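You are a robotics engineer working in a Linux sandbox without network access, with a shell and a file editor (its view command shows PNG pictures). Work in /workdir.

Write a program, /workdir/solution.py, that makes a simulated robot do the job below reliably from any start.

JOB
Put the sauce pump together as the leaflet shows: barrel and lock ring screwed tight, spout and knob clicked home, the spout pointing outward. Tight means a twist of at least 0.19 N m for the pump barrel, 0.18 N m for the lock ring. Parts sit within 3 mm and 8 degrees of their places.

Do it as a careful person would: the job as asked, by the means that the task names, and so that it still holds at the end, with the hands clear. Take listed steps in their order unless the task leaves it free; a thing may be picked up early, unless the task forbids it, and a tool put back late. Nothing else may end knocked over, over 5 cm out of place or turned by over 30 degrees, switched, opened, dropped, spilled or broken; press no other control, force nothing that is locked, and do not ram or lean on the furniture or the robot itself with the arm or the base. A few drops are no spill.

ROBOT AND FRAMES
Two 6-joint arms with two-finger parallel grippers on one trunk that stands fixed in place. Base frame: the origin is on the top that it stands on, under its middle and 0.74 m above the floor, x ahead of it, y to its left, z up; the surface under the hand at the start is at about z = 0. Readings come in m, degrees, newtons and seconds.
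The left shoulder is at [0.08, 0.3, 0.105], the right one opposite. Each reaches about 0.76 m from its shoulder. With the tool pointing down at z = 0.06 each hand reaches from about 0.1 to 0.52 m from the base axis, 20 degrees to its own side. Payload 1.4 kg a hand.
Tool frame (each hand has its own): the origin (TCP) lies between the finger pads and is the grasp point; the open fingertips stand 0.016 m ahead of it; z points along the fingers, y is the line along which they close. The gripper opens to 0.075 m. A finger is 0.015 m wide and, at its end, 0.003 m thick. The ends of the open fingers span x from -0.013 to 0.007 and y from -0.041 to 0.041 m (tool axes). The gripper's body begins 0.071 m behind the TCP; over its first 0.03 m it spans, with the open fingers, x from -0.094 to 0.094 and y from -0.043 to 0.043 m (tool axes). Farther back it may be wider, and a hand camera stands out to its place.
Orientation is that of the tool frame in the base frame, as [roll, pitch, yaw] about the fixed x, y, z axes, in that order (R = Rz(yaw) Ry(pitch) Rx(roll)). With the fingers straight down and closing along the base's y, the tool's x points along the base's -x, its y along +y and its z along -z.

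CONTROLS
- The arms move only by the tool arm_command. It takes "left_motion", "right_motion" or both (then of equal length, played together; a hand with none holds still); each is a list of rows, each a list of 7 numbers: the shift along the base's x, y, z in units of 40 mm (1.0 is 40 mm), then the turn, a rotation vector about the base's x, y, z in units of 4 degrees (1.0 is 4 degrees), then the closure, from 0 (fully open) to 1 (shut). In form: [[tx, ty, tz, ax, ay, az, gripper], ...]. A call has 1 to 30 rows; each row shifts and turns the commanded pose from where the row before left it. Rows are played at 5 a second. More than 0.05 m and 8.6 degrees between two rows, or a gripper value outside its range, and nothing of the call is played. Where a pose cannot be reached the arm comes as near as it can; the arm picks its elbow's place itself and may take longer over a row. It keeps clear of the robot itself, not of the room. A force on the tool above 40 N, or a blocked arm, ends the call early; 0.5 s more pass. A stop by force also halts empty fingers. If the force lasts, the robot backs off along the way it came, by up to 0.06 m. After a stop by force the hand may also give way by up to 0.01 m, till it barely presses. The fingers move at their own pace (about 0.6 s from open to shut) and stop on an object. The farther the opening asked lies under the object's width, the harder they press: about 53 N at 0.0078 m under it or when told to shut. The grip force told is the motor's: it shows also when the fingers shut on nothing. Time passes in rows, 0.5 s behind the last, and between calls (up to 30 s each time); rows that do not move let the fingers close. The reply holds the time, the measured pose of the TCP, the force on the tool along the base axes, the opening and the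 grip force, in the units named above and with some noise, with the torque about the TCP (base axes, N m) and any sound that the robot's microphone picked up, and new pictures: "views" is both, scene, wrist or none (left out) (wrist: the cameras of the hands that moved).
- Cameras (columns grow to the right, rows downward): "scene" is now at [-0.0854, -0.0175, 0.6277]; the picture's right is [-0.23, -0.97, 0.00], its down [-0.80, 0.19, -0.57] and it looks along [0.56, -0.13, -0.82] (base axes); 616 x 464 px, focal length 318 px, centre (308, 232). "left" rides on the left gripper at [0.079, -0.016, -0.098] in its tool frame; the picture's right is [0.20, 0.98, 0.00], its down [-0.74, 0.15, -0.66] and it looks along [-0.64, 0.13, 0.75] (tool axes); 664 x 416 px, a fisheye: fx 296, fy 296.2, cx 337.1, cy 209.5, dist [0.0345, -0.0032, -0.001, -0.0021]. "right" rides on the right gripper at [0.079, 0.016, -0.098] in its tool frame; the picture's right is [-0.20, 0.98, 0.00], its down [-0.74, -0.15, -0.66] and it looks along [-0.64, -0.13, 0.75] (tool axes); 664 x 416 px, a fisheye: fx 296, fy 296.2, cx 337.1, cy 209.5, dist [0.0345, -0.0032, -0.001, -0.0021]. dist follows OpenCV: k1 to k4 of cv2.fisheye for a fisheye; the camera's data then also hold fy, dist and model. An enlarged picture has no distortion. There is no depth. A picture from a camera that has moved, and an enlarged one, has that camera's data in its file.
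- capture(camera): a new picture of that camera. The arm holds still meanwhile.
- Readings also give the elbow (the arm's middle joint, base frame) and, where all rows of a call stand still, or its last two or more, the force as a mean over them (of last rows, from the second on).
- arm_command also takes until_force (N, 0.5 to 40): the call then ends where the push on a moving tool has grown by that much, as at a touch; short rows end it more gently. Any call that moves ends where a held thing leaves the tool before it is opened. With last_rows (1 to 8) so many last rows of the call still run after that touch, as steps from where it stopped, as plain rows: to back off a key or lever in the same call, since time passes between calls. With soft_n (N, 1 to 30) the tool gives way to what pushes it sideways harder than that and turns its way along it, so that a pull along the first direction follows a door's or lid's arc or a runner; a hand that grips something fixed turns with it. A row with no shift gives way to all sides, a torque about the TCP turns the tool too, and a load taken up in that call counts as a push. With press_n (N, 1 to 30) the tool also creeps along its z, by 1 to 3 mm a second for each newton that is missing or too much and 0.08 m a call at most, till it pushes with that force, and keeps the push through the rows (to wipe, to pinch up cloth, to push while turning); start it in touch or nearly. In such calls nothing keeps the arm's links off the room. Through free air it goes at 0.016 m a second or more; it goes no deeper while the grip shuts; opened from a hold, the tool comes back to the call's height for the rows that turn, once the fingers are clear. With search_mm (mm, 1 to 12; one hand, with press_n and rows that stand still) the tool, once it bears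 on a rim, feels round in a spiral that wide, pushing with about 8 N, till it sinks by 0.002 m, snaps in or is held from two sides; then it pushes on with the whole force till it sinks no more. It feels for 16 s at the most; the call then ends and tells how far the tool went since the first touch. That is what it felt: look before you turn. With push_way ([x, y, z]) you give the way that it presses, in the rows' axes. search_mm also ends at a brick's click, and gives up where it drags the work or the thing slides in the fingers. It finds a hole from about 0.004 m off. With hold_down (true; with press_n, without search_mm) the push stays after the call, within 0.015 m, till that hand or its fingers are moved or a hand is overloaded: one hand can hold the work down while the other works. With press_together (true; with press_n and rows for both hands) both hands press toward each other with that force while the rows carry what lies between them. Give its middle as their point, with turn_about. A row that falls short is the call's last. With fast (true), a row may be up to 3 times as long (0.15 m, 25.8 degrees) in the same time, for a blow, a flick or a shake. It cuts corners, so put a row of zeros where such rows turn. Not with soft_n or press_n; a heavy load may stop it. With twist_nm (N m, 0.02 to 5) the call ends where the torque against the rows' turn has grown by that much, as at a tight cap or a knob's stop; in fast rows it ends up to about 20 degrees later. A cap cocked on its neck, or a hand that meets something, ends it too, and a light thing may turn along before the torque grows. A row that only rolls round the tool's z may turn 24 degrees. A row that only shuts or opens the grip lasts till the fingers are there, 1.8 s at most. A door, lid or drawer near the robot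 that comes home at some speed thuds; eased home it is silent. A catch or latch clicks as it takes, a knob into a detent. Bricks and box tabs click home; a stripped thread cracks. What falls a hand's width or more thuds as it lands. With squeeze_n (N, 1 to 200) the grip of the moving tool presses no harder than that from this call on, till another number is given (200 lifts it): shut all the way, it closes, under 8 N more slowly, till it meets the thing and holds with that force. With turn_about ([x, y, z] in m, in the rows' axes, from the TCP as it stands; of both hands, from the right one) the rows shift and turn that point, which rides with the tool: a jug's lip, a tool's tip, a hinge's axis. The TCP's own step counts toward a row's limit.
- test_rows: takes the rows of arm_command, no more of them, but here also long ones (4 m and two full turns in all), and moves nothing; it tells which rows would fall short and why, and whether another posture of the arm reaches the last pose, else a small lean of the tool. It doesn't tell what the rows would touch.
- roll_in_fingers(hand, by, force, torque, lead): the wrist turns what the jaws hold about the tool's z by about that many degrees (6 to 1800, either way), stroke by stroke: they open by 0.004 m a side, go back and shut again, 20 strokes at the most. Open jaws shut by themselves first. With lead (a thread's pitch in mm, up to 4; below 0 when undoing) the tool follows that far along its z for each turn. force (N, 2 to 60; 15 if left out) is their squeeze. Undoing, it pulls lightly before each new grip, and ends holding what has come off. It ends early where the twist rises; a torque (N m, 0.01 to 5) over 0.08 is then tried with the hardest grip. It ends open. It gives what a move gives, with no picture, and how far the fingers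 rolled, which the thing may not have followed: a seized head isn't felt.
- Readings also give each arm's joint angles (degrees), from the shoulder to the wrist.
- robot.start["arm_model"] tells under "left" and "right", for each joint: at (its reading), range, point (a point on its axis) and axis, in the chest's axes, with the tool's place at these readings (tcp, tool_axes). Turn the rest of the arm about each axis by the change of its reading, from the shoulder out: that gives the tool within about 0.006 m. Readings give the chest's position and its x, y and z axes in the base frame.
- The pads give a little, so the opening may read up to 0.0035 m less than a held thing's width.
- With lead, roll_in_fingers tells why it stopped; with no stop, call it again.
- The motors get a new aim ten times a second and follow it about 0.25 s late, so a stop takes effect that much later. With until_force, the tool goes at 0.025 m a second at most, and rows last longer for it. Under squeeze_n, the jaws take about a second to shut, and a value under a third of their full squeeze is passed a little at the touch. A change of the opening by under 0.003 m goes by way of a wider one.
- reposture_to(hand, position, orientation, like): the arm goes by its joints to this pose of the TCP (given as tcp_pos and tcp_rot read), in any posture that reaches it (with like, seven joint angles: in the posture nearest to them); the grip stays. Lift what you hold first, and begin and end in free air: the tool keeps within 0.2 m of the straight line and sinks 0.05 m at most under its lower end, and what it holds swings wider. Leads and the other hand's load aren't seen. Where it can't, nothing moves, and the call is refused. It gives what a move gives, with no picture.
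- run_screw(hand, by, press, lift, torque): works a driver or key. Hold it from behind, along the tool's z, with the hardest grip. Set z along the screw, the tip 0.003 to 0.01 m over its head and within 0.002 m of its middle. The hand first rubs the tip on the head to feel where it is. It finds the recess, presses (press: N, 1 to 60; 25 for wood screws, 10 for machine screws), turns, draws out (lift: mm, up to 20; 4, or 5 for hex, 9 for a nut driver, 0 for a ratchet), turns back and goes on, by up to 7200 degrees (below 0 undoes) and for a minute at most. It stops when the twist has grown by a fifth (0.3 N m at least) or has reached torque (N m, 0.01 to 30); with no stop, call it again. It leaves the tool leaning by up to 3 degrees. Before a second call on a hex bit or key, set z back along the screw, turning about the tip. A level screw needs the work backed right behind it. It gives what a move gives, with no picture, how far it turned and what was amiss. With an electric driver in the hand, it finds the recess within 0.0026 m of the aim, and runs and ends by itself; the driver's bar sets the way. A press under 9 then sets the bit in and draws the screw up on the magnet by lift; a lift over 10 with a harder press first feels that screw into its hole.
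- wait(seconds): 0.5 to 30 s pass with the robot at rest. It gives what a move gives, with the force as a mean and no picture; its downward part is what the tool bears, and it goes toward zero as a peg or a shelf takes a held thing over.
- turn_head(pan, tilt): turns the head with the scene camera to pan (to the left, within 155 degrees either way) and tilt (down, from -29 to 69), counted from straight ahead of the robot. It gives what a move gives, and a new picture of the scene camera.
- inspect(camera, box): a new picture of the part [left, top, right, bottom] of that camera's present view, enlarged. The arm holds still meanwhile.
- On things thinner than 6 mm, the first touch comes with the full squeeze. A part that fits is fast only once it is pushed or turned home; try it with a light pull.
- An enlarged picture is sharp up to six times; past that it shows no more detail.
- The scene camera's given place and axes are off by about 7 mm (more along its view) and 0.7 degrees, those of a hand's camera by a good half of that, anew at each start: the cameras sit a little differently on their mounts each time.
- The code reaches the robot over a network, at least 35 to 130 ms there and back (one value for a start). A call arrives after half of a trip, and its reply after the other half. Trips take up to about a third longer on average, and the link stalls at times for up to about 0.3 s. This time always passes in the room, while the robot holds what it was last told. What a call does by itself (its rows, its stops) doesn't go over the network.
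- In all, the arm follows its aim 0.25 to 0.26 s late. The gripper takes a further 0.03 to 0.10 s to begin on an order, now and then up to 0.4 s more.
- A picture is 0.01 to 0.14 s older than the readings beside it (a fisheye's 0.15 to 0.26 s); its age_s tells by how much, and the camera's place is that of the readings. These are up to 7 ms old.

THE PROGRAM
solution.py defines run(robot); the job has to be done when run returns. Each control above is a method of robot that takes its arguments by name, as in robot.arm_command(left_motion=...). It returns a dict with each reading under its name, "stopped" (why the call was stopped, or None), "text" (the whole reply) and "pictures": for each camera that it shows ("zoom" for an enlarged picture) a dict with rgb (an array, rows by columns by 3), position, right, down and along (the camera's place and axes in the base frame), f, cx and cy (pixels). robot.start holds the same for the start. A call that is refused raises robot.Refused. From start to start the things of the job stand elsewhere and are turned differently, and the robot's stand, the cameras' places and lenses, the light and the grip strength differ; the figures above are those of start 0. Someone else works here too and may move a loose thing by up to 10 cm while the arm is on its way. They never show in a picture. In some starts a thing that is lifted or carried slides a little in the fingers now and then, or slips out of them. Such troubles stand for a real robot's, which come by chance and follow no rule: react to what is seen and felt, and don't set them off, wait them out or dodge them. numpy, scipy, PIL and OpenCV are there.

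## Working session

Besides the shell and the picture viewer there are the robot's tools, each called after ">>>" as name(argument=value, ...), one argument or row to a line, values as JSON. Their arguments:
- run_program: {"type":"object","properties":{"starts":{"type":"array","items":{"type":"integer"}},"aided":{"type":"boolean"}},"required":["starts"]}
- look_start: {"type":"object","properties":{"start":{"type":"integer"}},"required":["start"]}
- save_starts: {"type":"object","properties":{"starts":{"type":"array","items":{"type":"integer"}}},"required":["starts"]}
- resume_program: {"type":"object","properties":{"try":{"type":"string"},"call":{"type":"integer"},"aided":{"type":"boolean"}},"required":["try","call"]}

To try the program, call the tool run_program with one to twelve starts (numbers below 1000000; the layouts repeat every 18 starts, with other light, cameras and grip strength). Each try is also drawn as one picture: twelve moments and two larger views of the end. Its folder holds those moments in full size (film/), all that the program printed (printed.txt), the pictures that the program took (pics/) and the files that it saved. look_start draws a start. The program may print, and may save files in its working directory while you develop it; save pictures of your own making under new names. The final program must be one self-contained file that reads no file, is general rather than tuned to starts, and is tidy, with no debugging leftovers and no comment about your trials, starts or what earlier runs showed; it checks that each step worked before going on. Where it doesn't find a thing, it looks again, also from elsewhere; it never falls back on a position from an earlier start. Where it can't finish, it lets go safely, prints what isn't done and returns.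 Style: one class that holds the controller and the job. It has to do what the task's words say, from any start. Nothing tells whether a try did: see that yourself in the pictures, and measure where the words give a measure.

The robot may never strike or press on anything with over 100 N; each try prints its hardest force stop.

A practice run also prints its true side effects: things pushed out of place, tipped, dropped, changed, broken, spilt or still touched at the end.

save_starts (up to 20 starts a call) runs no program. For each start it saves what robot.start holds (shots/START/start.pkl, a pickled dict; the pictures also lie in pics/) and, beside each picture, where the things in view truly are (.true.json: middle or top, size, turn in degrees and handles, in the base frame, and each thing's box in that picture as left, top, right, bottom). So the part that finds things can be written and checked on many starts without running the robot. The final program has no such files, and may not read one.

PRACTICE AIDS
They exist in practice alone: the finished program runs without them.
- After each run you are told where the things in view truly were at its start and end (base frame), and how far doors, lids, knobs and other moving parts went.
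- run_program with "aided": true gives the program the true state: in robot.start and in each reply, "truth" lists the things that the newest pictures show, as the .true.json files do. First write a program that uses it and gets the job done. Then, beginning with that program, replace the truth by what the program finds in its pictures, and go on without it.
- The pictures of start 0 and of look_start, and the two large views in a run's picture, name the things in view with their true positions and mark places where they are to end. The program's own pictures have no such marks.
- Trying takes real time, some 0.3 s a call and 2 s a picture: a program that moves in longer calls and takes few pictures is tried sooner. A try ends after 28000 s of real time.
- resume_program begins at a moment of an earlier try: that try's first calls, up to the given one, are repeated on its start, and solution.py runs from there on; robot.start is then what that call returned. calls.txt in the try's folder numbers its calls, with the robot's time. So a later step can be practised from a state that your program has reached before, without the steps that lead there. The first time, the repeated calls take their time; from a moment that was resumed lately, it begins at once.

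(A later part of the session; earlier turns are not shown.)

```bash
cd /workdir && cat src/30_shapes.py src/35_parts.py
```

```text
# ---------------------------------------------------------------- shapes

Block = namedtuple("Block", "radius low high edges bevel x half")
Shape = namedtuple("Shape", "colour blocks bores pipe wire", defaults=((), (), None, None))


def block(radius, low, high, edges="", bevel=0, x=0, half=(0, 0)):
    """An upright cylinder, or a plate with round corners, in mm. Its edges that show in pictures are named
    by letters: t for top, b for bottom, s for sides. It narrows by bevel at the top, or widens if that is below 0."""
    return Block(radius * MM, low * MM, high * MM, edges, bevel * MM, x * MM, np.array(half) * MM)


def pipe(*knots):
    """A bent rod in the x-z plane through knots (x, z, radius) in mm, as a chain of balls."""
    knots = np.array(knots) * MM
    run = np.r_[0, np.cumsum(norm(np.diff(knots[:, :2], axis=0)))]
    x, z, radius = (np.interp(np.linspace(0, run[-1], int(run[-1] / 0.003) + 1), run, k) for k in knots.T)
    return np.c_[x, 0 * x, z, radius]


def coil(radius, wire, turns, heights):
    """A spring whose wire passes these heights after these turns, in mm, as a chain of balls."""
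    along = np.arange(turns[0], turns[-1], 1 / 32)
    return MM * np.c_[radius * np.cos(2 * np.pi * along), radius * np.sin(2 * np.pi * along),
                      np.interp(along, turns, heights), np.full(len(along), wire)]


def block_distance(b, points):
    out_x, out_y = np.abs(points[..., 0] - b.x) - b.half[0], np.abs(points[..., 1]) - b.half[1]
    narrowing = np.sign(b.bevel) * np.clip(points[..., 2] - b.high + abs(b.bevel), 0, abs(b.bevel))
    side = np.hypot(np.maximum(out_x, 0), np.maximum(out_y, 0)) - b.radius + narrowing
    end = np.maximum(b.low - points[..., 2], points[..., 2] - b.high)
    return np.hypot(np.maximum(side, 0), np.maximum(end, 0)) + np.minimum(np.maximum(side, end), 0)


def distance(shape, points):
    """How far points, given in the shape's frame, lie outside it; below 0 inside."""
    d = np.full(points.shape[:-1], 1.0)
    for b in shape.blocks:
        d = np.minimum(d, block_distance(b, points))
    for b in shape.bores:
        wider = b._replace(low=b.low - MM, high=b.high + MM, bevel=b.bevel - MM * (b.bevel < 0))
        d = np.maximum(d, -block_distance(wider, points))
    if shape.pipe is not None:
        squares = (points ** 2).sum(-1)[..., None] - 2 * points @ shape.pipe[:, :3].T + (shape.pipe[:, :3] ** 2).sum(1)
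        d = np.minimum(d, (np.sqrt(np.abs(squares)) - shape.pipe[:, 3]).min(-1))
    return d


def rim(b, z, spacing):
    """Points and tangents round a block at height z."""
    count = 4 * max(5, int(np.pi * b.radius / 2 / spacing)) if not b.half.any() else 4 * max(1, int(b.radius / spacing))
    angles = (np.arange(count) + 0.5) * 2 * np.pi / count
    out = np.c_[np.cos(angles), np.sin(angles)]
    points, normals = [np.sign(out) * b.half + b.radius * out], [out]
    for axis, side in product((0, 1), (-1, 1)):
        run = np.arange(spacing / 2 - b.half[1 - axis], b.half[1 - axis], spacing)[:, None]
        normals.append(np.tile(side * np.eye(2)[axis], (len(run), 1)))
        points.append(normals[-1] * (b.half + b.radius) + run * np.eye(2)[1 - axis])
    points, normals = np.vstack(points) + (b.x, 0), np.vstack(normals)
    return np.c_[points, np.full(len(points), z)], np.c_[-normals[:, 1], normals[:, 0], np.zeros(len(points))]


def flanks(b, eye, spacing):
    """The upright lines along which a block's side turns away from the eye."""
    heights = np.arange(b.low + spacing / 2, b.high, spacing)
    for corner, side in product(product((-1, 1), repeat=2), (-1, 1)):
        centre = b.half * corner + (b.x, 0)
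        to_eye = eye[:2] - centre
        angle = np.arctan2(to_eye[1], to_eye[0]) + side * np.arccos(b.radius / max(norm(to_eye), b.radius))
        out = np.array([np.cos(angle), np.sin(angle)])
        if (out * corner > 0).all():
            yield np.c_[np.tile(centre + b.radius * out, (len(heights), 1)), heights], np.tile(UP, (len(heights), 1))


def pipe_outline(chain, eye):
    centres, radii = chain[:, :3], chain[:, 3:]
    if len(chain) == 1:
        view = unit(eye - centres[0])
        across = unit(np.cross(view, (0.3, 1, 0)))
        out = rotation(np.linspace(0, 2 * np.pi, 40, endpoint=False)[:, None] * view) @ across
        return [(centres + radii * out, np.cross(view, out))]
    along = unit(np.gradient(centres, axis=0))
    return [(centres + side * radii * unit(np.cross(along, eye - centres)), along) for side in (-1, 1)]


def sight_steps(points, eye, reach=150):
    """Points on the lines from points toward the eye, up to reach in mm."""
    return points[:, None] + unit(eye - points)[:, None] * np.r_[1:30:1.5, 30:reach:3][:, None] * MM


def outline(shape, eye, spacing=0.0025):
    """Points and tangents of the shape's edges that are seen from eye, all in the shape's frame."""
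    if shape.wire is not None:
        return tuple(np.vstack(column) for column in zip(*pipe_outline(shape.wire, eye)))
    lines = [] if shape.pipe is None else pipe_outline(shape.pipe, eye)
    for b in (*shape.blocks, *shape.bores):
        rims = {("b", b.radius, b.low), ("t", b.radius, b.high - abs(b.bevel)), ("t", b.radius - b.bevel, b.high)}
        lines += [rim(b._replace(radius=radius), z, spacing) for letter, radius, z in sorted(rims) if letter in b.edges]
        lines += flanks(b, eye, spacing) if "s" in b.edges else []
    points, tangents = (np.vstack(column) for column in zip(*lines))
    seen = (distance(shape, sight_steps(points, eye)).min(1) > -0.2 * MM) & (np.abs(distance(shape, points)) < 0.5 * MM)
    return points[seen], tangents[seen]


def joint_outline(solids, eye, spacing=0.0025):
    """As outline, for several (shape, pose) that hide each other."""
    lines = []
    for k, (shape, T) in enumerate(solids):
        points, tangents = outline(shape, apply(inverse(T), eye), spacing)
        points, tangents = apply(T, points), tangents @ T[:3, :3].T
        seen = distance_to(solids[:k] + solids[k + 1:], sight_steps(points, eye)).min(1) > 0.1 * MM
        lines.append((points[seen], tangents[seen]))
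    return tuple(np.vstack(column) for column in zip(*lines))


def surface(shape, spacing=0.006):
    """Points all over the shape."""
    points = []
    for b in shape.blocks:
        points += [rim(b, z, spacing)[0] for z in np.linspace(b.low, b.high, int((b.high - b.low) / spacing) + 2)]
        for inset in np.arange(spacing, b.radius + b.half[1], spacing):
            inner = b._replace(radius=max(b.radius - inset, 0), half=b.half - max(inset - b.radius, 0))
            points.append(rim(inner, b.high, 1.5 * spacing)[0])
    if shape.pipe is not None:
        ways = unit(np.array([way for way in product((-1, 0, 1), repeat=3) if any(way)], float))
        points.append((shape.pipe[::2, None, :3] + shape.pipe[::2, None, 3:] * ways).reshape(-1, 3))
    points = np.vstack(points)
    points = points[distance(shape, points) < 0.5 * MM]
    return points[np.unique(np.round(points / (0.6 * spacing)), axis=0, return_index=True)[1]]


def extent(shape):
    """The radius round the origin within which the shape lies."""
    reaches = [np.hypot(abs(b.x) + norm(b.half) + b.radius, b.high) for b in shape.blocks]
    return max(reaches + ([] if shape.pipe is None else list(norm(shape.pipe[:, :3]) + shape.pipe[:, 3])))


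def distance_to(solids, points):
    """How far points lie from the nearest of the solids, each a (shape, pose); at least 0.02 if far."""
    d = np.full(points.shape[:-1], 0.02)
    for shape, T in solids:
        near = norm(points - T[:3, 3]) < extent(shape) + 0.02
        if near.any():
            d[near] = np.minimum(d[near], distance(shape, apply(inverse(T), points[near])))
    return d


def floor_distance(solids, points):
    """How far points lie outside the patches of bench that the standing solids take up."""
    d = np.full(points.shape[:-1], 1.0)
    for shape, T in solids:
        local = apply(inverse(T), points) * (1, 1, 0)
        for b in shape.blocks:
            d = np.minimum(d, block_distance(b._replace(low=-1, high=1), local)) if b.low < 0.01 else d
        d = d if shape.blocks else np.minimum(d, norm(local) - shape.pipe[0, 3])
    return d


def rod_distance(points, a, b, radius):
    along = np.clip((points - a) @ (b - a) / ((b - a) @ (b - a)), 0, 1)
    return norm(points - a - along[..., None] * (b - a)) - radius


def outside(*gaps):
    """The distance from a box-like solid, given the gaps to it along its three axes."""
    return np.sqrt(sum(np.maximum(gap, 0) ** 2 for gap in gaps)) + np.minimum(np.maximum.reduce(gaps), 0)


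FINGER_TIP = 0.0165


def finger_distance(points, opening):
    """How far points in the tool frame lie from the fingers, which are flat blades that widen upward."""
    x, y, z = points[..., 0] / MM, (np.abs(points[..., 1]) - opening / 2) / MM, points[..., 2] / MM
    rear, thick = np.interp(z, (-58, -45, -17, 14), (-92, -62, -33, -4.5)), np.interp(z, (-58, -27, -13, 14), (37, 14, 7.6, 3))
    return MM * outside(np.maximum(x - 6.5, 0.7 * (rear - x)), np.maximum(-y, 0.95 * (y - thick)),
                        np.maximum(z - FINGER_TIP / MM, -70 - z))


def body_distance(hand, points):
    """How far points in the tool frame lie from the gripper's rail, motor and camera."""
    rail = outside(*np.moveaxis(np.abs(points - (-0.043, 0, -0.08)) - (0.051, 0.05, 0.02), -1, 0))
    motor = rod_distance(points, np.array([-0.044, 0, -0.1]), WRIST, 0.036)
    camera = np.array([0.084, -0.016 * SIDE[hand], -0.104])
    return np.minimum.reduce([rail, motor, norm(points - camera) - 0.026,
                              rod_distance(points, camera, np.array([0.0, 0.0, -0.125]), 0.016)])


# Each part stands on z = 0 with its main axis through the origin. The sizes are those of the edges
# that show in pictures.
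COLLAR = Shape("yellow", [block(12, 0.4, 10, "tbs", 0.4)], [block(6.35, 0.3, 10, "tb", -0.8)])
SHAPES = {
    "foot": Shape("steel", [block(19.9, 2.6, 18.2, "tb", 0.85, 26, (35.9, 7.95)), block(15, 17, 29.9, "ts", 0.4),
                            block(13, 17, 43.7, "ts", 0.35, 58)],
                  [block(10.35, 18, 29.9, "t", -1.1), block(9.35, 18, 43.7, "t", -1.5, 58)]),
    "large ball": Shape("steel", pipe=pipe((0, 9.5, 9.5))),
    "small ball": Shape("steel", pipe=pipe((0, 6.5, 6.5))),
    "barrel": Shape("steel", [block(19.8, 0.2, 64, "bs"), block(24.9, 64, 67.9, "t", 0.4), block(18.5, 67, 99.8, "ts", 0.5)],
                    [block(15.3, 0, 99.8, "t", -1.2)]),
    "spring": Shape("wire", [block(14, 0, 35.5, "tbs")], wire=coil(13.15, 0.7, (-0.9, 0, 4.22, 5.1), (0.9, 2.45, 33.7, 35.3))),
    "plunger": Shape("white", [block(14.9, 1.5, 13.1, "tb"), block(14.9, 5.3, 8.8, "tb"), block(6, 12, 98.7, "ts", 1.15)]),
    "gasket": Shape("red", [block(25.85, 0.2, 7.85, "tbs", 0.35)], [block(18.9, 0.6, 7.85, "tb", -0.75)]),
    "lid": Shape("black", [block(12, 0, 2.9, "tb", 0, 25, (58, 28)), block(25.1, 2, 13.2, "t")],
                 [block(18.95, 0, 13.2, "tb"), block(9.7, 0, 2.9, "tb", 0, 58)]),
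    "ring": Shape("white", [block(24.6, 2.2, 16, "bs"), block(23.4, 0, 18.9, "t", 0.4), block(19.35, 15, 18.9, "t")],
                  [block(6.5, 14.8, 18.9, "tb"), block(18.8, 0, 13.8)]),
    "collar": COLLAR,
    "second collar": COLLAR,
    "knob": Shape("red", [block(16.8, 0.8, 5, "b"), block(16.85, 5, 11.6, "ts"), block(14.35, 11, 21.8, "t")]),
    "stand": Shape("green", [block(14, 5, 32.8, "ts"), block(6, 0, 5.8, "tb", 0, -52, (79, 24))],
                   [block(10.6, 5, 32.8, "t"), block(7, 4, 5.8, "t", 0, -112), block(4.9, 4, 5.8, "t", 0, -64)]),
    "spout": Shape("steel", [block(9, 0, 105, "bs")], pipe=pipe((0, 105, 9), (2.5, 114, 9), (13.8, 119.5, 9), (32.6, 119.4, 8.5),
                                                                (45.4, 116.8, 7.2), (52.3, 111.1, 6.7), (54.8, 102, 6.2))),
}
POST = Shape("black", [block(54, 0, 25), block(36, 25, 110), block(26, 110, 560)])
ARM_BASE = Shape("black", [block(5, 0, 6, half=(32, 96)), block(50, 0, 140)])
FIXTURES = [(POST, np.eye(4))] + [(ARM_BASE, standing(*shoulder(hand)[:2])) for hand in SIDE]
```

```bash
cd /workdir && cat src/40_vision.py
```

```text
# ---------------------------------------------------------------- finding shapes in pictures

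LAMP_WAY = np.array([-0.6, 0.0, 0.8])
EDGE_DOUBT = 0.1 * MM


def edge_field(rgb, sigma):
    """For each pixel, the doubled direction of its edge as a vector whose length tends to 1.
    Soft shadows hardly count."""
    smooth = blurred(rgb, sigma)
    level = (smooth.mean(-1, keepdims=True) + 30) / 130
    gx, gy = (cv2.Sobel(smooth, -1, k, 1 - k, scale=1 / 8) / level for k in (1, 0))
    xx, xy, yy = (gx * gx).mean(-1), (gx * gy).mean(-1), (gy * gy).mean(-1)
    slope = np.sqrt(xx + yy) + 1e-6
    crest = np.maximum(slope - 0.9 * blurred(np.minimum(slope, 5 / sigma), 2.5 * sigma), 0) ** 2
    return np.dstack([xx - yy, 2 * xy]) * (crest / (crest + (0.8 / sigma) ** 2) / slope ** 2)[..., None]


def edge_normals(picture, points, tangents):
    pixels = project(picture, points)
    along = unit(project(picture, points + 1e-4 * tangents) - pixels)
    return pixels, np.stack([-along[..., 1], along[..., 0]], -1)


def agreement(field, pixels, normals):
    """From -1 to 1: how well the picture's edges run across these normals at these pixels."""
    doubled = np.stack([normals[..., 0] ** 2 - normals[..., 1] ** 2, 2 * normals[..., 0] * normals[..., 1]], -1)
    return np.nan_to_num((sample(field, pixels) * doubled).sum(-1))


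def pixels_per_metre(picture, point):
    return picture["f"] / norm(point - picture["pose"][:3, 3])


def nearest_edges(picture, points, tangents, reach):
    """Rays to the edges next to outline points, and weights from 0 to 1 for how plain these are."""
    pixels, normals = edge_normals(picture, points, tangents)
    span = max(2.0, reach * pixels_per_metre(picture, points.mean(0)))
    step = max(0.5, span / 8)
    offsets = np.arange(-10, 11) * step
    strips = sample(blurred(picture["rgb"], max(0.8, step)), pixels[:, None] + offsets[:, None] * normals[:, None])
    slope = norm(strips[:, 2:] - strips[:, :-2]) / (strips[:, 1:-1].mean(-1) + 30) * 40 / min(step, 1)
    slope = np.nan_to_num(slope)
    left, middle, right = slope[:, :-2], slope[:, 1:-1], slope[:, 2:]
    plain = np.where((middle > left) & (middle >= right), middle / (middle + 3), 0)
    best = np.arange(len(points)), np.argmax(plain * np.exp(-(offsets[2:-2] / span) ** 2), 1)
    peak = 0.5 * (left - right)[best] / np.minimum((left - 2 * middle + right)[best], -1e-6)
    found = pixels + (offsets[2:-2][best[1]] + step * np.clip(peak, -0.5, 0.5))[:, None] * normals
    return sight_lines(picture, found), plain[best] ** 2


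def seen_outline(picture, shape, T, hidden=None, spacing=0.0025):
    """The outline that the picture should show of a shape, or a list of solids, at T, in the base frame."""
    eye = picture["pose"][:3, 3]
    points, tangents = (outline if isinstance(shape, Shape) else joint_outline)(shape, apply(inverse(T), eye), spacing)
    points, tangents = apply(T, points), tangents @ T[:3, :3].T
    pixels = project(picture, points)
    keep = ((pixels > 3) & (pixels < np.array(picture["rgb"].shape[1::-1]) - 3)).all(1)
    if hidden is not None:
        keep[keep] = hidden(sight_steps(points[keep], eye, 260)).min(1) > 0.3 * MM
    return points[keep], tangents[keep]


def polish(picture, shape, T, pivot, spread, hidden=None, x=np.zeros(6), reaches=(1.2 * MM, 0.7 * MM, 0.5 * MM)):
    """Moves the shape from T, along and about the axes of pivot, onto the edges nearest to it."""
    def move(x):
        return pivot @ nudge(x) @ inverse(pivot)

    for reach in reaches:
        points, tangents = seen_outline(picture, shape, move(x) @ T, hidden)
        if len(points) < 8:
            break
        rays, weights = nearest_edges(picture, points, tangents, reach)
        depth, back = norm(points - picture["pose"][:3, 3]), inverse(move(x))

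        def misses(x):
            M = move(x) @ back
            return off_line(picture["pose"], apply(M, points), tangents @ M[:3, :3].T, rays) * depth

        trust = weights ** 2 * min(0.25, 15 / len(points)) / EDGE_DOUBT ** 2
        slopes = np.stack([(misses(x + 0.01 * step) - misses(x)) / 0.01 for step in np.diag(spread)])
        for _ in range(5):
            left = misses(x)
            weighted = slopes * trust / (1 + (left / (0.3 * reach)) ** 2)
            x = x - spread * np.linalg.solve(weighted @ slopes.T + np.eye(6), weighted @ left + x / spread)
    return x


def fit_score(picture, shape, T, hidden=None):
    """How well the shape's outline at T lies on edges, from -1 to 1; 0 if it is out of sight."""
    points, tangents = seen_outline(picture, shape, T, hidden)
    if len(points) < 12:
        return 0.0
    sigma = max(1.0, 0.2 * MM * pixels_per_metre(picture, T[:3, 3]))
    return agreement(cached_field(picture, sigma, sigma / 2), *edge_normals(picture, points, tangents)).mean()


def cached_field(picture, sigma, spread):
    key = (round(sigma * 2) / 2, 2 ** (round(2 * np.log2(spread)) / 2))
    fields = picture.setdefault("fields", {})
    if key not in fields:
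        fields[key] = blurred(edge_field(picture["rgb"], key[0]), key[1])
    return fields[key]


def locate(picture, shape, T, pivot, spread, hidden=None):
    """The pose of a shape that stands near T, give or take spread along and about the axes of pivot,
    with its fit_score."""
    spread = np.maximum(spread, 1e-6)
    points, tangents = seen_outline(picture, shape, T, hidden)
    if len(points) < 12:
        return T, 0.0
    thin = slice(None, None, len(points) // 120 + 1)
    normals, local = edge_normals(picture, points, tangents)[1][thin], apply(inverse(pivot), points)[thin]
    scale, chance = pixels_per_metre(picture, points.mean(0)), np.random.default_rng(0)
    sway = np.r_[np.ones(3), np.full(3, norm(local).mean())] * spread
    trials = np.zeros((1, 6))
    for blur, jitter in ((1.0 * MM, 1.3), (0.7 * MM, 1.5 * MM / sway), (0.4 * MM, 0.7 * MM / sway), (0.25 * MM, 0.3 * MM / sway)):
        jitter = jitter if len(trials) == 1 else np.minimum(jitter, 0.4)
        trials = np.vstack([trials, trials[chance.integers(len(trials), size=2000)] + chance.normal(size=(2000, 6)) * jitter])
        moved = np.einsum("kij,nj->kni", rotation(trials[:, 3:] * spread[3:]), local) + (trials[:, :3] * spread[:3])[:, None]
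        field = cached_field(picture, max(1.0, 0.2 * MM * scale), max(0.7, blur * scale))
        score = agreement(field, project(picture, moved, inverse(pivot) @ picture["pose"]), normals).mean(1)
        trials = trials[np.argsort(-score * np.exp(-0.01 * (trials ** 2).sum(1)))[:int(80 * blur / MM)]]
    T = pivot @ nudge(polish(picture, shape, T, pivot, spread, hidden, trials[0] * spread)) @ inverse(pivot) @ T
    return T, fit_score(picture, shape, T, hidden)


def colour_masks(picture, spots):
    """Where the picture has each look of the parts, judged against the bench, which most spots show."""
    if "masks" not in picture:
        bench = np.nanmedian(sample(picture["rgb"], project(picture, spots[::7])), 0)
        rgb = (picture["rgb"] / bench).astype(np.float32)
        r, g, b = np.moveaxis(blurred(rgb, 0.8) + 0.05, -1, 0)
        grey, mm = rgb.mean(-1), MM * pixels_per_metre(picture, spots.mean(0))
        masks = {"red": r > 1.7 * np.maximum(g, b), "yellow": (g > 1.9 * b) & (r > g) & (r < 1.7 * g),
                 "green": (g > 1.35 * r) & (g > 1.15 * b), "black": grey < 0.5}
        steel = ~np.any(list(masks.values()), 0)
        masks.update(steel=steel, white=steel & (grey > 0.9 * blurred(grey, 25 * mm)) & (grey > 0.85),
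                     wire=blurred(np.abs(grey - blurred(grey, 1.5 * mm)), 3 * mm) > 0.035)
        picture["masks"] = {colour: mask.astype(np.float32) for colour, mask in masks.items()}
    return picture["masks"]


def colour_probes(shape):
    """Points at which a picture from above shows the shape's colour."""
    b = next(b for b in shape.blocks if not b.half.any())
    return rim(b._replace(radius=b.radius - 2.5 * MM), b.high, 0.01)[0]


def round_core(shape):
    """The part of a shape that looks the same however it is turned."""
    blocks, bores = ([b for b in group if not b.half.any() and b.x == 0] for group in (shape.blocks, shape.bores))
    return shape._replace(blocks=blocks, bores=bores, wire=None)


def candidates(picture, shape, spots, solids, count):
    """The likeliest of the spots (x, y, 0) for a standing shape, well apart, best first."""
    probes, core, eye = colour_probes(shape), round_core(shape), picture["pose"][:3, 3]
    mask = colour_masks(picture, spots)[shape.colour]
    colour = np.nan_to_num(sample(mask, project(picture, spots[:, None] + probes))).mean(1)
    keep = colour > 0.3
    keep[keep] = floor_distance(solids, spots[keep]) > 0.7 * norm(surface(core)[:, :2]).max()
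    spots, score = spots[keep], np.minimum(colour[keep] / 0.7, 1)
    if not len(spots):
        return []
    field = cached_field(picture, 1.0, max(0.7, 0.7 * MM * pixels_per_metre(picture, spots.mean(0))))
    cells = np.floor(spots[:, 0] / 0.06) * 100 + np.floor(spots[:, 1] / 0.06)
    for inside in (cells == cell for cell in np.unique(cells)):
        middle = spots[inside].mean(0)
        points, tangents = outline(core, eye - middle, 0.005)
        normals = edge_normals(picture, points + middle, tangents)[1]
        score[inside] *= agreement(field, project(picture, spots[inside, None] + points), normals).mean(1)
    best = []
    while len(best) < count and score.max() > 0.1:
        spot = spots[score.argmax()]
        score[norm(spots - spot) < 0.008] = 0
        if (distance_to(solids, sight_steps(spot + probes, eye)).min(1) > 0).mean() > 0.4:
            best.append(spot)
    return best


def best_heading(picture, shape, spot):
    """The standing pose at this spot whose turn fits the picture best."""
    field = cached_field(picture, 1.0, max(0.7, 1.2 * MM * pixels_per_metre(picture, spot)))
    points, tangents = outline(shape, UP, 0.005)
    poses = [standing(*spot, yaw) for yaw in np.arange(0, 360, 2) * DEG]
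    return max(poses, key=lambda T: agreement(field, *edge_normals(picture, apply(T, points), tangents @ T[:3, :3].T)).mean())


def mosaic(whole, tiles, f=1200.0):
    """Enlarged pictures of one camera joined into one, all as bright as its whole picture."""
    picture = {"pose": whole["pose"], "f": f, "cx": 0.96 * f, "cy": 0.52 * f}
    size = (int(1.92 * f), int(1.06 * f))
    total, weight = np.zeros((*size[::-1], 3), np.float32), np.full((*size[::-1], 1), 1e-6, np.float32)
    for tile in tiles:
        height, width = tile["rgb"].shape[:2]
        grid = np.array(list(product(range(10, width, 20), range(10, height, 20))), float)
        same = (grid - (tile["cx"], tile["cy"])) * whole["f"] / tile["f"] + (whole["cx"], whole["cy"])
        gain = np.nanmedian((sample(whole["rgb"], same) + 1) / (sample(tile["rgb"], grid) + 1), 0).astype(np.float32)
        k = f / tile["f"]
        onto = np.array([[k, 0, picture["cx"] - 0.5 - k * (tile["cx"] - 0.5)], [0, k, picture["cy"] - 0.5 - k * (tile["cy"] - 0.5)]])
        inner = np.pad(np.ones((height - 2, width - 2), np.uint8), 1)
        fade = cv2.warpAffine(cv2.distanceTransform(inner, cv2.DIST_L1, 3), onto, size)[..., None]
        total += fade * gain * cv2.warpAffine(tile["rgb"], onto, size, borderMode=cv2.BORDER_REPLICATE)
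        weight += fade
    return dict(picture, rgb=total / weight)


def standing_spread(shape, shift, turn):
    """The doubt in the pose of a shape that stands flat on the bench."""
    round_shape = shape.wire is None and all(b.x == 0 for b in shape.blocks) and (shape.pipe is None or len(shape.pipe) == 1)
    return np.array([shift, shift, 1e-6, 1e-6, 1e-6, 1e-6 if round_shape else turn])


def find_ball(picture, shape, spots, solids):
    """A ball is known by the glint of the lamps in it, whose size goes with its own."""
    radius, eye, grey = shape.pipe[0, 3], picture["pose"][:3, 3], picture["rgb"].mean(-1)
    window = 2 * int(0.008 * pixels_per_metre(picture, spots.mean(0))) + 1
    around = cv2.medianBlur(np.clip(grey, 1, 255).astype(np.uint8), min(window, 99)).astype(np.float32)
    bench = np.nanmedian(sample(grey, project(picture, spots[::7])))
    hot = ((blurred(grey, 0.7) > 1.45 * around + 10) & (around > 0.45 * bench) & (around < 1.15 * bench)).astype(np.uint8)
    count, blobs, _, centres = cv2.connectedComponentsWithStats(cv2.dilate(hot, np.ones((3, 3))))
    found, areas = [(None, 0.0)], np.bincount(blobs[hot > 0], minlength=count)
    for area, pixel, peak in zip(areas[1:], centres[1:] + 0.5, maximum(grey / around, blobs, range(1, count))):
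        mirror = radius * unit(unit(eye - on_plane(picture, pixel)) + LAMP_WAY)
        glint = on_plane(picture, pixel, radius + mirror[2])
        T = standing(*(glint - mirror)[:2])
        likely = np.exp(-3 * np.log((area + 0.1) / (0.35 * (radius * pixels_per_metre(picture, glint)) ** 2)) ** 2)
        if (peak > 1.9 and likely > 0.3 and norm(spots - T[:3, 3]).min() < 3 * MM and floor_distance(solids, T[None, :3, 3]) > 0.6 * radius
                and distance_to(solids, sight_steps(glint[None], eye)).min() > 1.5 * MM):
            T, score = locate(picture, shape, T, T, standing_spread(shape, 0.6 * MM, 0), lambda points: distance_to(solids, points))
            found.append((T, (score + 0.2) * likely))
    return max(found, key=lambda f: f[1])


def find_standing(picture, shape, spots, solids):
    """The best pose for a shape that stands at one of the spots among solids, and a score up to 1."""
    if not shape.blocks:
        return find_ball(picture, shape, spots, solids)
    found, spread = [(None, 0.0)], standing_spread(shape, 1.5 * MM, 3 * DEG)
    for spot in candidates(picture, shape, spots, solids, 5):
        T = best_heading(picture, shape, spot) if spread[5] > 1e-5 else standing(*spot)
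        found.append(locate(picture, shape, T, T, spread, lambda points: distance_to(solids, points)))
    return max(found, key=lambda f: f[1])


def leaflet_walls(picture, frame):
    """Points on the leaflets, which stand behind the tape frame and lean back."""
    xs, ys = frame[0] + frame[3] / 2 + np.arange(0.008, 0.2, 0.002), np.arange(-0.9, 0.9, 0.015)
    bench = np.median(sample(picture["rgb"], project(picture, tape_line(frame * (1, 1, 1, 0.7, 0.7))[0])), 0)
    light = np.nan_to_num(sample(picture["rgb"], project(picture, np.array([[(x, y, 0) for x in xs] for y in ys]))) / bench).min(-1)
    rise = light[:, 6:50] - light[:, :44]
    paper = median_filter((rise.max(1) > 0.2) & (np.percentile(light[:, 50:], 70, axis=1) > 1.1), 7)
    edge, (sheets, count), points = xs[3 + np.argmax(rise > 0.5 * rise.max(1, keepdims=True), 1)], label(paper), []
    for on in (sheets == k + 1 for k in range(count)):
        slope = np.clip(siegelslopes(edge[on], ys[on])[0], -0.06, 0.06) if on.sum() > 3 else 0.0
        front = np.percentile(edge[on] - slope * ys[on], 30)
        points += [(front + slope * y + 0.5 * z, y, z) for y in ys[on] for z in np.arange(0, 0.28, 0.015)]
    return np.reshape(points, (-1, 3))


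def bench_spots(frame, walls):
    """Places where a part may stand: before the leaflets, and not in the next kit's frame on the right."""
    xs, ys = np.arange(-0.05, frame[0] + 0.25, 0.002), np.arange(-0.6, 0.6, 0.002)
    feet = walls[walls[:, 2] == 0]
    ends = [feet[np.abs(feet[:, 1] - y) < 0.01, 0].min(initial=1.0) - 0.008 for y in ys]
    spots = np.array([(x, y, 0.0) for y, end in zip(ys, ends) for x in xs[xs < end]])
    next_frame = (spots[:, 1] < frame[1] - 0.38) & (spots[:, 0] > frame[0] - 0.125)
    return spots[~next_frame & (floor_distance(FIXTURES, spots) > 0)]


def next_kit(frame):
    """Points over the parts of the next kit, which are all low."""
    return np.array(list(product(frame[0] + np.arange(-0.13, 0.15, 0.02), frame[1] - np.arange(0.39, 0.8, 0.02), (0.02, 0.05))))
```

```bash
cd /workdir && cat src/50_planning.py src/60_controller.py
```

```text
# ---------------------------------------------------------------- planning

Arm = namedtuple("Arm", "hand errors mount")
Load = namedtuple("Load", "name place")      # a held part and its pose in the tool frame
SURFACES = {name: surface(shape) for name, shape in SHAPES.items()}
FIXTURE_POINTS = np.vstack([apply(T, surface(shape, 0.015)) for shape, T in FIXTURES])
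HAND_CORNERS = MM * np.array([(x, y, z) for y in (-50, 50) for x, z in ((-94, -58), (8, -58))]
                             + [(x, 0, z) for x, z in ((84, -76), (104, -84), (112, -104), (-92, -58), (-33, -17))])


def tool_pose(arm, q):
    """Where the fingers truly are at these joint readings."""
    return camera_pose(arm.hand, arm.errors, q, gravity_load(arm.hand, q)) @ inverse(arm.mount)


def joints_for(arm, T):
    """The joint readings at which the fingers truly are at T."""
    drawn = inverse(nudge(arm.errors[:6])) @ T @ arm.mount @ inverse(nominal_mount(arm.hand) @ nudge(arm.errors[18:]))
    q = joint_angles(arm.hand, drawn) - arm.errors[6:12]
    return q - arm.errors[12:18] * gravity_load(arm.hand, q)


def joint_room(q):
    return np.minimum(q - JOINT_LOW, JOINT_HIGH - q).min()


def between(A, B, share):
    """The pose at this share of the straight way from A to B."""
    turn = rotation(share * rotation_vector(B[:3, :3] @ A[:3, :3].T))
    return pose(turn @ A[:3, :3], A[:3, 3] + share * (B - A)[:3, 3])


def gap(A, B):
    """The distance and the angle between two poses."""
    return norm((B - A)[:3, 3]), norm(rotation_vector(B[:3, :3] @ A[:3, :3].T))


def hand_clearance(hand, T, opening, obstacles, load=None):
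    """How far the fingers, the gripper's body and the load keep from obstacle points; 0.03 if farther."""
    local = apply(inverse(T), obstacles)
    near = local[(np.abs(local - (0.008, 0, -0.09)) < (0.135, 0.11, 0.135)).all(1)]
    gaps = [finger_distance(near, opening), body_distance(hand, near) - 3 * MM, apply(T, HAND_CORNERS)[:, 2] - 3 * MM]
    if load is not None:
        shape, local = SHAPES[load.name], apply(inverse(load.place), local)
        gaps.append(distance(shape._replace(bores=()), local[norm(local) < extent(shape) + 0.03]))
    return np.concatenate(gaps).min(initial=0.03)


def arm_clearance(hand, q, obstacles):
    """How far the forearm and the wrist keep from obstacle points, and the hand from the upper arm."""
    frames = link_frames(hand, q)
    lift, elbow, pitch, wrist = (F[:3, 3] for F in frames[1:5])
    high = obstacles[obstacles[:, 2] > min(pitch[2], wrist[2]) - 0.13]
    rods = ((elbow, pitch, 0.04), (pitch, wrist, 0.036), (wrist, apply(frames[4], (-0.065, 0, 0)), 0.033))
    own = rod_distance(apply(frames[-1], HAND_CORNERS), lift, elbow, 0.045)
    return np.concatenate([rod_distance(high, *rod) for rod in rods] + [own]).min(initial=0.03)


def travel_clearance(arm, q, opening, obstacles, load):
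    """The least gap at these joint readings, the bench included."""
    T = tool_pose(arm, q)
    lowest = apply(T, [(x, y * (opening / 2 + 0.003), FINGER_TIP) for x in (-0.007, 0.007) for y in (-1, 1)])[:, 2].min()
    if load is not None:
        lowest = min(lowest, apply(T @ load.place, SURFACES[load.name])[:, 2].min())
    return min(lowest, hand_clearance(arm.hand, T, opening, obstacles, load), arm_clearance(arm.hand, q, obstacles))


def joint_steps(hand, knots, step):
    """Joint angles along the knots, so close that no part of the hand goes much farther than step."""
    path = []
    for a, b in zip(knots, knots[1:]):
        shift, turn = gap(link_frames(hand, a)[-1], link_frames(hand, b)[-1])
        count = int(max(shift, 0.22 * turn, 0.2 * np.abs(b - a).max(), 0.35 * abs(b[0] - a[0])) / step) + 1
        path += list(a + (b - a) * np.arange(1, count + 1)[:, None] / count)
    return path


def free_way(arm, start, goal, opening, obstacles, load):
    """Knots of a short way in joint space that keeps clear of the obstacles, or None."""
    def clearance(q):
        return travel_clearance(arm, q, opening, obstacles, load)

    def clear(a, b):
        steps = joint_steps(arm.hand, [a, b], 0.01)
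        for q in steps[len(steps) // 2::4] + steps:
            places = link_frames(arm.hand, q)[-1][:3, 3]
            if clearance(q) < min([0.016] + [room - MM + 0.1 * norm(places - end) for end, room in ends]):
                return False
        return True

    def raised(q, height):
        return np.clip(joints_for(arm, shifted(tool_pose(arm, q), UP * height)), JOINT_LOW + DEG, JOINT_HIGH - DEG)

    ends = [(link_frames(arm.hand, q)[-1][:3, 3], clearance(q)) for q in (start, goal)]
    heights = [tool_pose(arm, q)[2, 3] for q in (start, goal)]
    ways = [[start, goal]]
    for level in np.arange(min(heights) + 0.02, 0.36, 0.025):
        ways.append([start] + [raised(q, level - z) for q, z in zip((start, goal), heights) if z < level] + [goal])
    chance = np.random.default_rng(0)
    for _ in range(150):
        sway = chance.normal(size=6) * (20, 20, 12, 8, 5, 20) * DEG
        vias = [raised(q, chance.uniform(0, 0.15)) + sway * chance.uniform() for q in (start, goal)]
        ways.append([start, *np.clip(vias, JOINT_LOW + DEG, JOINT_HIGH - DEG), goal])
    return next((way for way in ways if all(clear(a, b) for a, b in zip(way, way[1:]))), None)


# Where the fingers take a part: at x on its own axes, between two heights, across a width (mm),
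# with a force (N), and turned by which angles against it.
Grip = namedtuple("Grip", "x low high width force turns", defaults=((0,),))
GRIPS = {"foot": Grip(26, 2.5, 16, 56, 45, (0, 180)), "large ball": Grip(0, 2.5, 16.5, 19, 15), "small ball": Grip(0, 2, 11, 13, 15),
         "barrel": Grip(0, 72, 99, 37, 45), "spring": Grip(0, 18, 35, 28, 15), "plunger": Grip(0, 68, 97, 12, 25),
         "gasket": Grip(0, 2, 7, 52, 15), "lid": Grip(0, 5, 13, 50, 35, range(0, 360, 15)), "spout": Grip(0, 86, 110, 18, 45, (0, 180)),
         "ring": Grip(0, 3, 18, 49, 35), "collar": Grip(0, 2, 9, 24, 15), "second collar": Grip(0, 2, 9, 24, 15),
         "knob": Grip(0, 4, 20, 34, 35)}
PITCH = 0.002
# Where a part goes, in the foot's frame: at x, with its underside at these heights (mm). It comes sideways at a
# height that clears the pump, has to be in line at its entry, is let go at another height and ends at its home.
Seat = namedtuple("Seat", "x clear entry let_go home")
SEATS = {"large ball": Seat(0, 30, 30, 29.5, 12), "small ball": Seat(58, 45, 45, 44.5, 18), "barrel": Seat(0, 30, 30, 24, 18),
         "spring": Seat(0, 118, 118, 103, 30), "plunger": Seat(0, 118, 118, 66, 66), "gasket": Seat(0, 165, 118, 86, 86),
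         "lid": Seat(0, 165, 118, 94, 94), "spout": Seat(58, 97, 97, 32, 32), "ring": Seat(0, 165, 150, 114, 108),
         "collar": Seat(0, 165, 165, 130, 127), "second collar": Seat(0, 165, 165, 140, 137), "knob": Seat(0, 165, 165, 150, 150)}
INNER_PARTS = ("large ball", "small ball", "spring")
TILTS = (0, 10, 15, 20, 30, -10)
Approach = namedtuple("Approach", "merit place opening")


def is_round(name):
    return len(GRIPS[name].turns) == 1


def top(name):
    return SURFACES[name][:, 2].max()


def grasp(name, turn, tilt):
    """The tool's pose in the frame of a part that it holds with the jaws level."""
    grip, R = GRIPS[name], tool_axes(turn * DEG, tilt * DEG)
    middle = (grip.low + min(grip.high, grip.low + 20)) / 2 * MM
    height = grip.low * MM - min(R[2] @ (x, 0, FINGER_TIP) for x in (-0.005, 0.005))
    along = (middle - height + R[2, 0] * MM) / R[2, 2]
    return pose(R, np.array([grip.x * MM, 0, middle]) - R @ (-MM, 0, along))


def turned_copies(name, T):
    """The poses that are as good as T for this part."""
    return [T @ standing(0, 0, 0, yaw * DEG) for yaw in (range(0, 360, 15) if is_round(name) else (0,))]


def posture_merit(arm, T, lift):
    """How easy it is for the arm to come straight down onto T; None if it cannot."""
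    low, high = joints_for(arm, T), joints_for(arm, shifted(T, UP * lift))
    room = min(joint_room(low), joint_room(high))
    return None if room < 1.5 * DEG else min(room / (12 * DEG), 1) - 0.4 * abs(low[4]) - 0.25 * abs(low[5])


def best_approach(arm, name, places, held, lift, obstacles, spares=(0.016, 0.008)):
    """Of the part's places, the one where the arm can best open and shut its fingers on it, and rise by lift."""
    width, best = GRIPS[name].width * MM, None
    near = obstacles[norm(obstacles[:, :2] - places[0][:2, 3]) < 0.3]
    merits = [(posture_merit(arm, place @ held, lift), k) for k, place in enumerate(places)]
    for merit, k in sorted((entry for entry in merits if entry[0] is not None), reverse=True):
        if best is not None and merit + 2 < best.merit:
            break
        T = places[k] @ held
        if arm_clearance(arm.hand, joints_for(arm, T), obstacles) < 0.012:
            continue
        for spare in spares:
            room = min(hand_clearance(arm.hand, shifted(T, UP * z), opening, near)
                       for z, opening in ((0, width), (0, width + spare), (lift / 2, width + spare), (lift, width + spare)))
            total = merit + 1.5 * min(room / 0.012, 1) + 0.5 * spare / spares[0]
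            if room > 2 * MM and (best is None or total > best.merit):
                best = Approach(total, places[k], width + spare)
            if room > 0.012:
                break
    return best


def snug_turn(length):
    return max(length / 2 - 20, 0) * DEG


# ---------------------------------------------------------------- the controller and the job

PARKED = {hand: np.array([105 * side, 8, 68, 80, 0, 0]) * DEG for hand, side in SIDE.items()}
SEARCH_ORDER = ("lid", "stand", "spout", "barrel", "foot", "plunger", "gasket", "knob", "ring", "collar", "second collar",
                "spring", "large ball", "small ball")
# Poses for calibrating a hand: reach, swing toward the middle, roll, tilt (degrees) and height.
HIGH_POSES = ((0.17, 0, 35, 25, 0.2), (0.2, 10, 0, 15, 0.17), (0.2, 25, 60, 0, 0.165), (0.3, 25, 70, 15, 0.18),
              (0.33, 20, 100, 25, 0.22), (0.4, 45, 60, 25, 0.19), (0.32, 50, 0, 15, 0.18), (0.27, 65, 0, 30, 0.24),
              (0.36, 65, -95, 25, 0.2), (0.33, 70, -60, 10, 0.17), (0.2, 50, -50, 5, 0.17), (0.13, 45, -20, 10, 0.165))
LOW_POSES = ((0.15, 30, 0, 0, 0.06), (0.2, 0, 70, 10, 0.06), (0.36, 5, 90, 0, 0.06), (0.46, 25, 90, 20, 0.06),
             (0.3, 35, -30, 20, 0.06), (0.45, 55, 20, 15, 0.06), (0.33, 68, 0, 0, 0.06), (0.33, 68, -70, 0, 0.1),
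             (0.2, 70, -80, 0, 0.06))


class Trouble(Exception):
    """A step did not go as planned."""


class PumpAssembler:
    def __init__(self, robot):
        self.robot, self.state = robot, robot.start
        self.arms = {hand: Arm(hand, np.zeros(24), nominal_mount(hand)) for hand in SIDE}
        self.opening = {hand: FULL_OPENING for hand in SIDE}
        self.load = {hand: None for hand in SIDE}
        self.parts, self.fitted = {}, {}
        self.scene_camera = self.frame = self.whole = self.spots = None
        self.surroundings = FIXTURE_POINTS

    # ------------------------------------------------------------ readings and motion

    def call(self, name, **arguments):
        reply = getattr(self.robot, name)(**arguments)
        if "clock" in reply:
            self.state = reply
        return reply

    def reading(self, hand):
        return pose(Rotation.from_euler("xyz", self.state[hand + "_tcp_rot"], degrees=True).as_matrix(), self.state[hand + "_tcp_pos"])

    def joints(self, hand):
        return joint_angles(hand, self.reading(hand))

    def tool(self, hand):
        return tool_pose(self.arms[hand], self.joints(hand))

    def width(self, hand):
        return self.state[hand + "_width"]

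    def play(self, hand, path, rest=0, **options):
        """Takes the arm through a list of joint angles, one to a row, and holds it for rest rows."""
        poses = [self.reading(hand)] + [link_frames(hand, q)[-1] for q in path]
        closure = float(np.clip(1 - self.opening[hand] / FULL_OPENING, 0, 1))
        rows = [[*(B - A)[:3, 3] / 0.04, *rotation_vector(B[:3, :3] @ A[:3, :3].T) / (4 * DEG), closure]
                for A, B in zip(poses, poses[1:])] + [[0.0] * 6 + [closure]] * rest
        for first in range(0, len(rows), 30):
            reply = self.call("arm_command", **{hand + "_motion": np.array(rows[first:first + 30]).tolist()}, **options)
            if reply["stopped"]:
                break
        return reply

    def move(self, hand, T, step=0.008, **options):
        """Moves the fingers straight to T, by about step in a row."""
        start = self.tool(hand)
        shift, turn = gap(start, T)
        count = int(max(shift / step, turn / (4 * DEG))) + 1
        path = [joints_for(self.arms[hand], between(start, T, (k + 1) / count)) for k in range(count)]
        return self.play(hand, path, **options)

    def obstacles(self, without=()):
        return np.vstack([self.surroundings] + [apply(T, SURFACES[name]) for name, T in self.parts.items() if name not in without])

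    def travel(self, hand, goal):
        """Takes the arm through free air to the goal's joint angles."""
        way = free_way(self.arms[hand], self.joints(hand), goal, self.opening[hand], self.obstacles(), self.load[hand])
        if way is None:
            raise Trouble(f"the {hand} arm finds no free way")
        stopped = self.play(hand, joint_steps(hand, way, 0.025), rest=1)["stopped"]
        if stopped:
            raise Trouble(f"the {hand} arm was stopped on its way: {stopped}")

    def park(self, hand):
        if np.abs(self.joints(hand) - PARKED[hand]).max() > 3 * DEG:
            self.travel(hand, PARKED[hand])

    def set_opening(self, hand, opening, **options):
        self.opening[hand] = min(opening, FULL_OPENING)
        return self.play(hand, [], rest=1, **options)

    # ------------------------------------------------------------ seeing

    def camera(self, name):
        return self.scene_camera if name == "scene" else self.tool(name) @ self.arms[name].mount

    def picture(self, camera, box=None):
        """A whole or an enlarged picture, with the camera's true pose."""
        if box is None:
            picture = self.call("capture", camera=camera)["pictures"][camera]
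        else:
            picture = self.call("inspect", camera=camera, box=[int(round(side)) for side in box])["pictures"]["zoom"]
        picture = dict(picture, rgb=np.asarray(picture["rgb"], np.float32), pose=self.camera(camera))
        if camera != "scene":
            picture["joints"] = self.joints(camera)
        return picture

    def close_up(self, camera, points):
        """An enlarged picture of the place of these points."""
        lens = self.robot.start["pictures"][camera]
        size = np.array(np.shape(lens["rgb"])[1::-1])
        pixels = project(lens, points, self.camera(camera))
        half = np.clip(0.55 * np.ptp(pixels, axis=0) + 8, size / 12, size / 2)
        middle = np.clip((pixels.max(0) + pixels.min(0)) / 2, half, size - half)
        return self.picture(camera, (*(middle - half), *(middle + half)))

    def tiles(self):
        """A whole scene picture, and enlarged ones that cover the bench."""
        whole = self.picture("scene")
        centre, size = np.array([whole["cx"], whole["cy"]]), np.array(whole["rgb"].shape[1::-1])
        half = size * whole["f"] / 2400
        middles = [np.clip(centre + whole["f"] * np.array([u, v]), half, size - half)
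                   for v in (-0.31, 0.03, 0.37) for u in (-0.69, -0.23, 0.23, 0.69)]
        return whole, [self.picture("scene", (*(middle - half), *(middle + half))) for middle in middles]

    def solids(self, without=()):
        return [(SHAPES[name], T) for name, T in self.parts.items() if name not in without]

    def survey(self):
        """Swings the arms aside, calibrates the scene camera and finds the parts."""
        for hand in SIDE:
            self.move(hand, pose(tool_axes(0, 20 * DEG), self.tool(hand)[:3, 3] + (-0.03, 0, 0.09)), 0.025)
            self.park(hand)
        view = self.call("turn_head", pan=0, tilt=60)["pictures"]["scene"]
        self.scene_camera = pose(Rotation.from_matrix(np.array([view["right"], view["down"], view["along"]]).T).as_matrix(), view["position"])
        whole, tiles = self.tiles()
        self.scene_camera, self.frame = calibrate_scene(whole, tiles)
        whole["pose"] = self.scene_camera
        walls = leaflet_walls(whole, self.frame)
        self.spots = bench_spots(self.frame, walls)
        self.surroundings = np.vstack([FIXTURE_POINTS, walls, next_kit(self.frame)])
        picture = mosaic(whole, tiles)
        for name in SEARCH_ORDER:
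            if name == "spout":
                T = self.parts["stand"] @ pose(rot_y(2 * DEG), (-MM, 0, 4 * MM))
                T, score = locate(picture, SHAPES[name], T, T, np.array([0.7 * MM, 0.7 * MM, 0.3 * MM, 0.01, 0.01, 0.1]))
            else:
                T, score = find_standing(picture, SHAPES[name], self.spots, self.solids())
            if T is not None:
                self.parts[name] = T

    def pictures_from(self, hand, poses):
        """Hand pictures from these calibration poses, each raised as far as the parts under it need."""
        pictures, side, obstacles = [], SIDE[hand], self.obstacles()
        for reach, swing, roll, tilt, height in poses:
            R = tool_axes(-side * swing * DEG, tilt * DEG) @ rot_z(side * roll * DEG)
            T = pose(R, shoulder(hand) * (1, 1, 0) + rot_z(-side * swing * DEG) @ (reach, 0, height))
            for q in (joint_angles(hand, shifted(T, UP * rise)) for rise in (0, 0.02, 0.04, 0.06)):
                if joint_room(q) > 0 and travel_clearance(self.arms[hand], q, FULL_OPENING, obstacles, None) > 0.025:
                    self.travel(hand, q)
                    pictures.append(self.picture(hand))
                    break
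        return pictures

    def calibrate(self, hand):
        """Finds the arm's errors and its camera's mount from pictures of the tape frame."""
        pictures = self.pictures_from(hand, HIGH_POSES)
        errors = calibrate_arm(hand, pictures, self.frame)
        self.arms[hand] = Arm(hand, errors, calibrate_mount(hand, errors, pictures))
        pictures += self.pictures_from(hand, LOW_POSES)
        for _ in range(2):
            errors = fit_arm(hand, [sight_tape(hand, picture, errors, self.frame) for picture in pictures], errors)[0]
        self.arms[hand] = Arm(hand, errors, calibrate_mount(hand, errors, pictures))
        self.park(hand)
```

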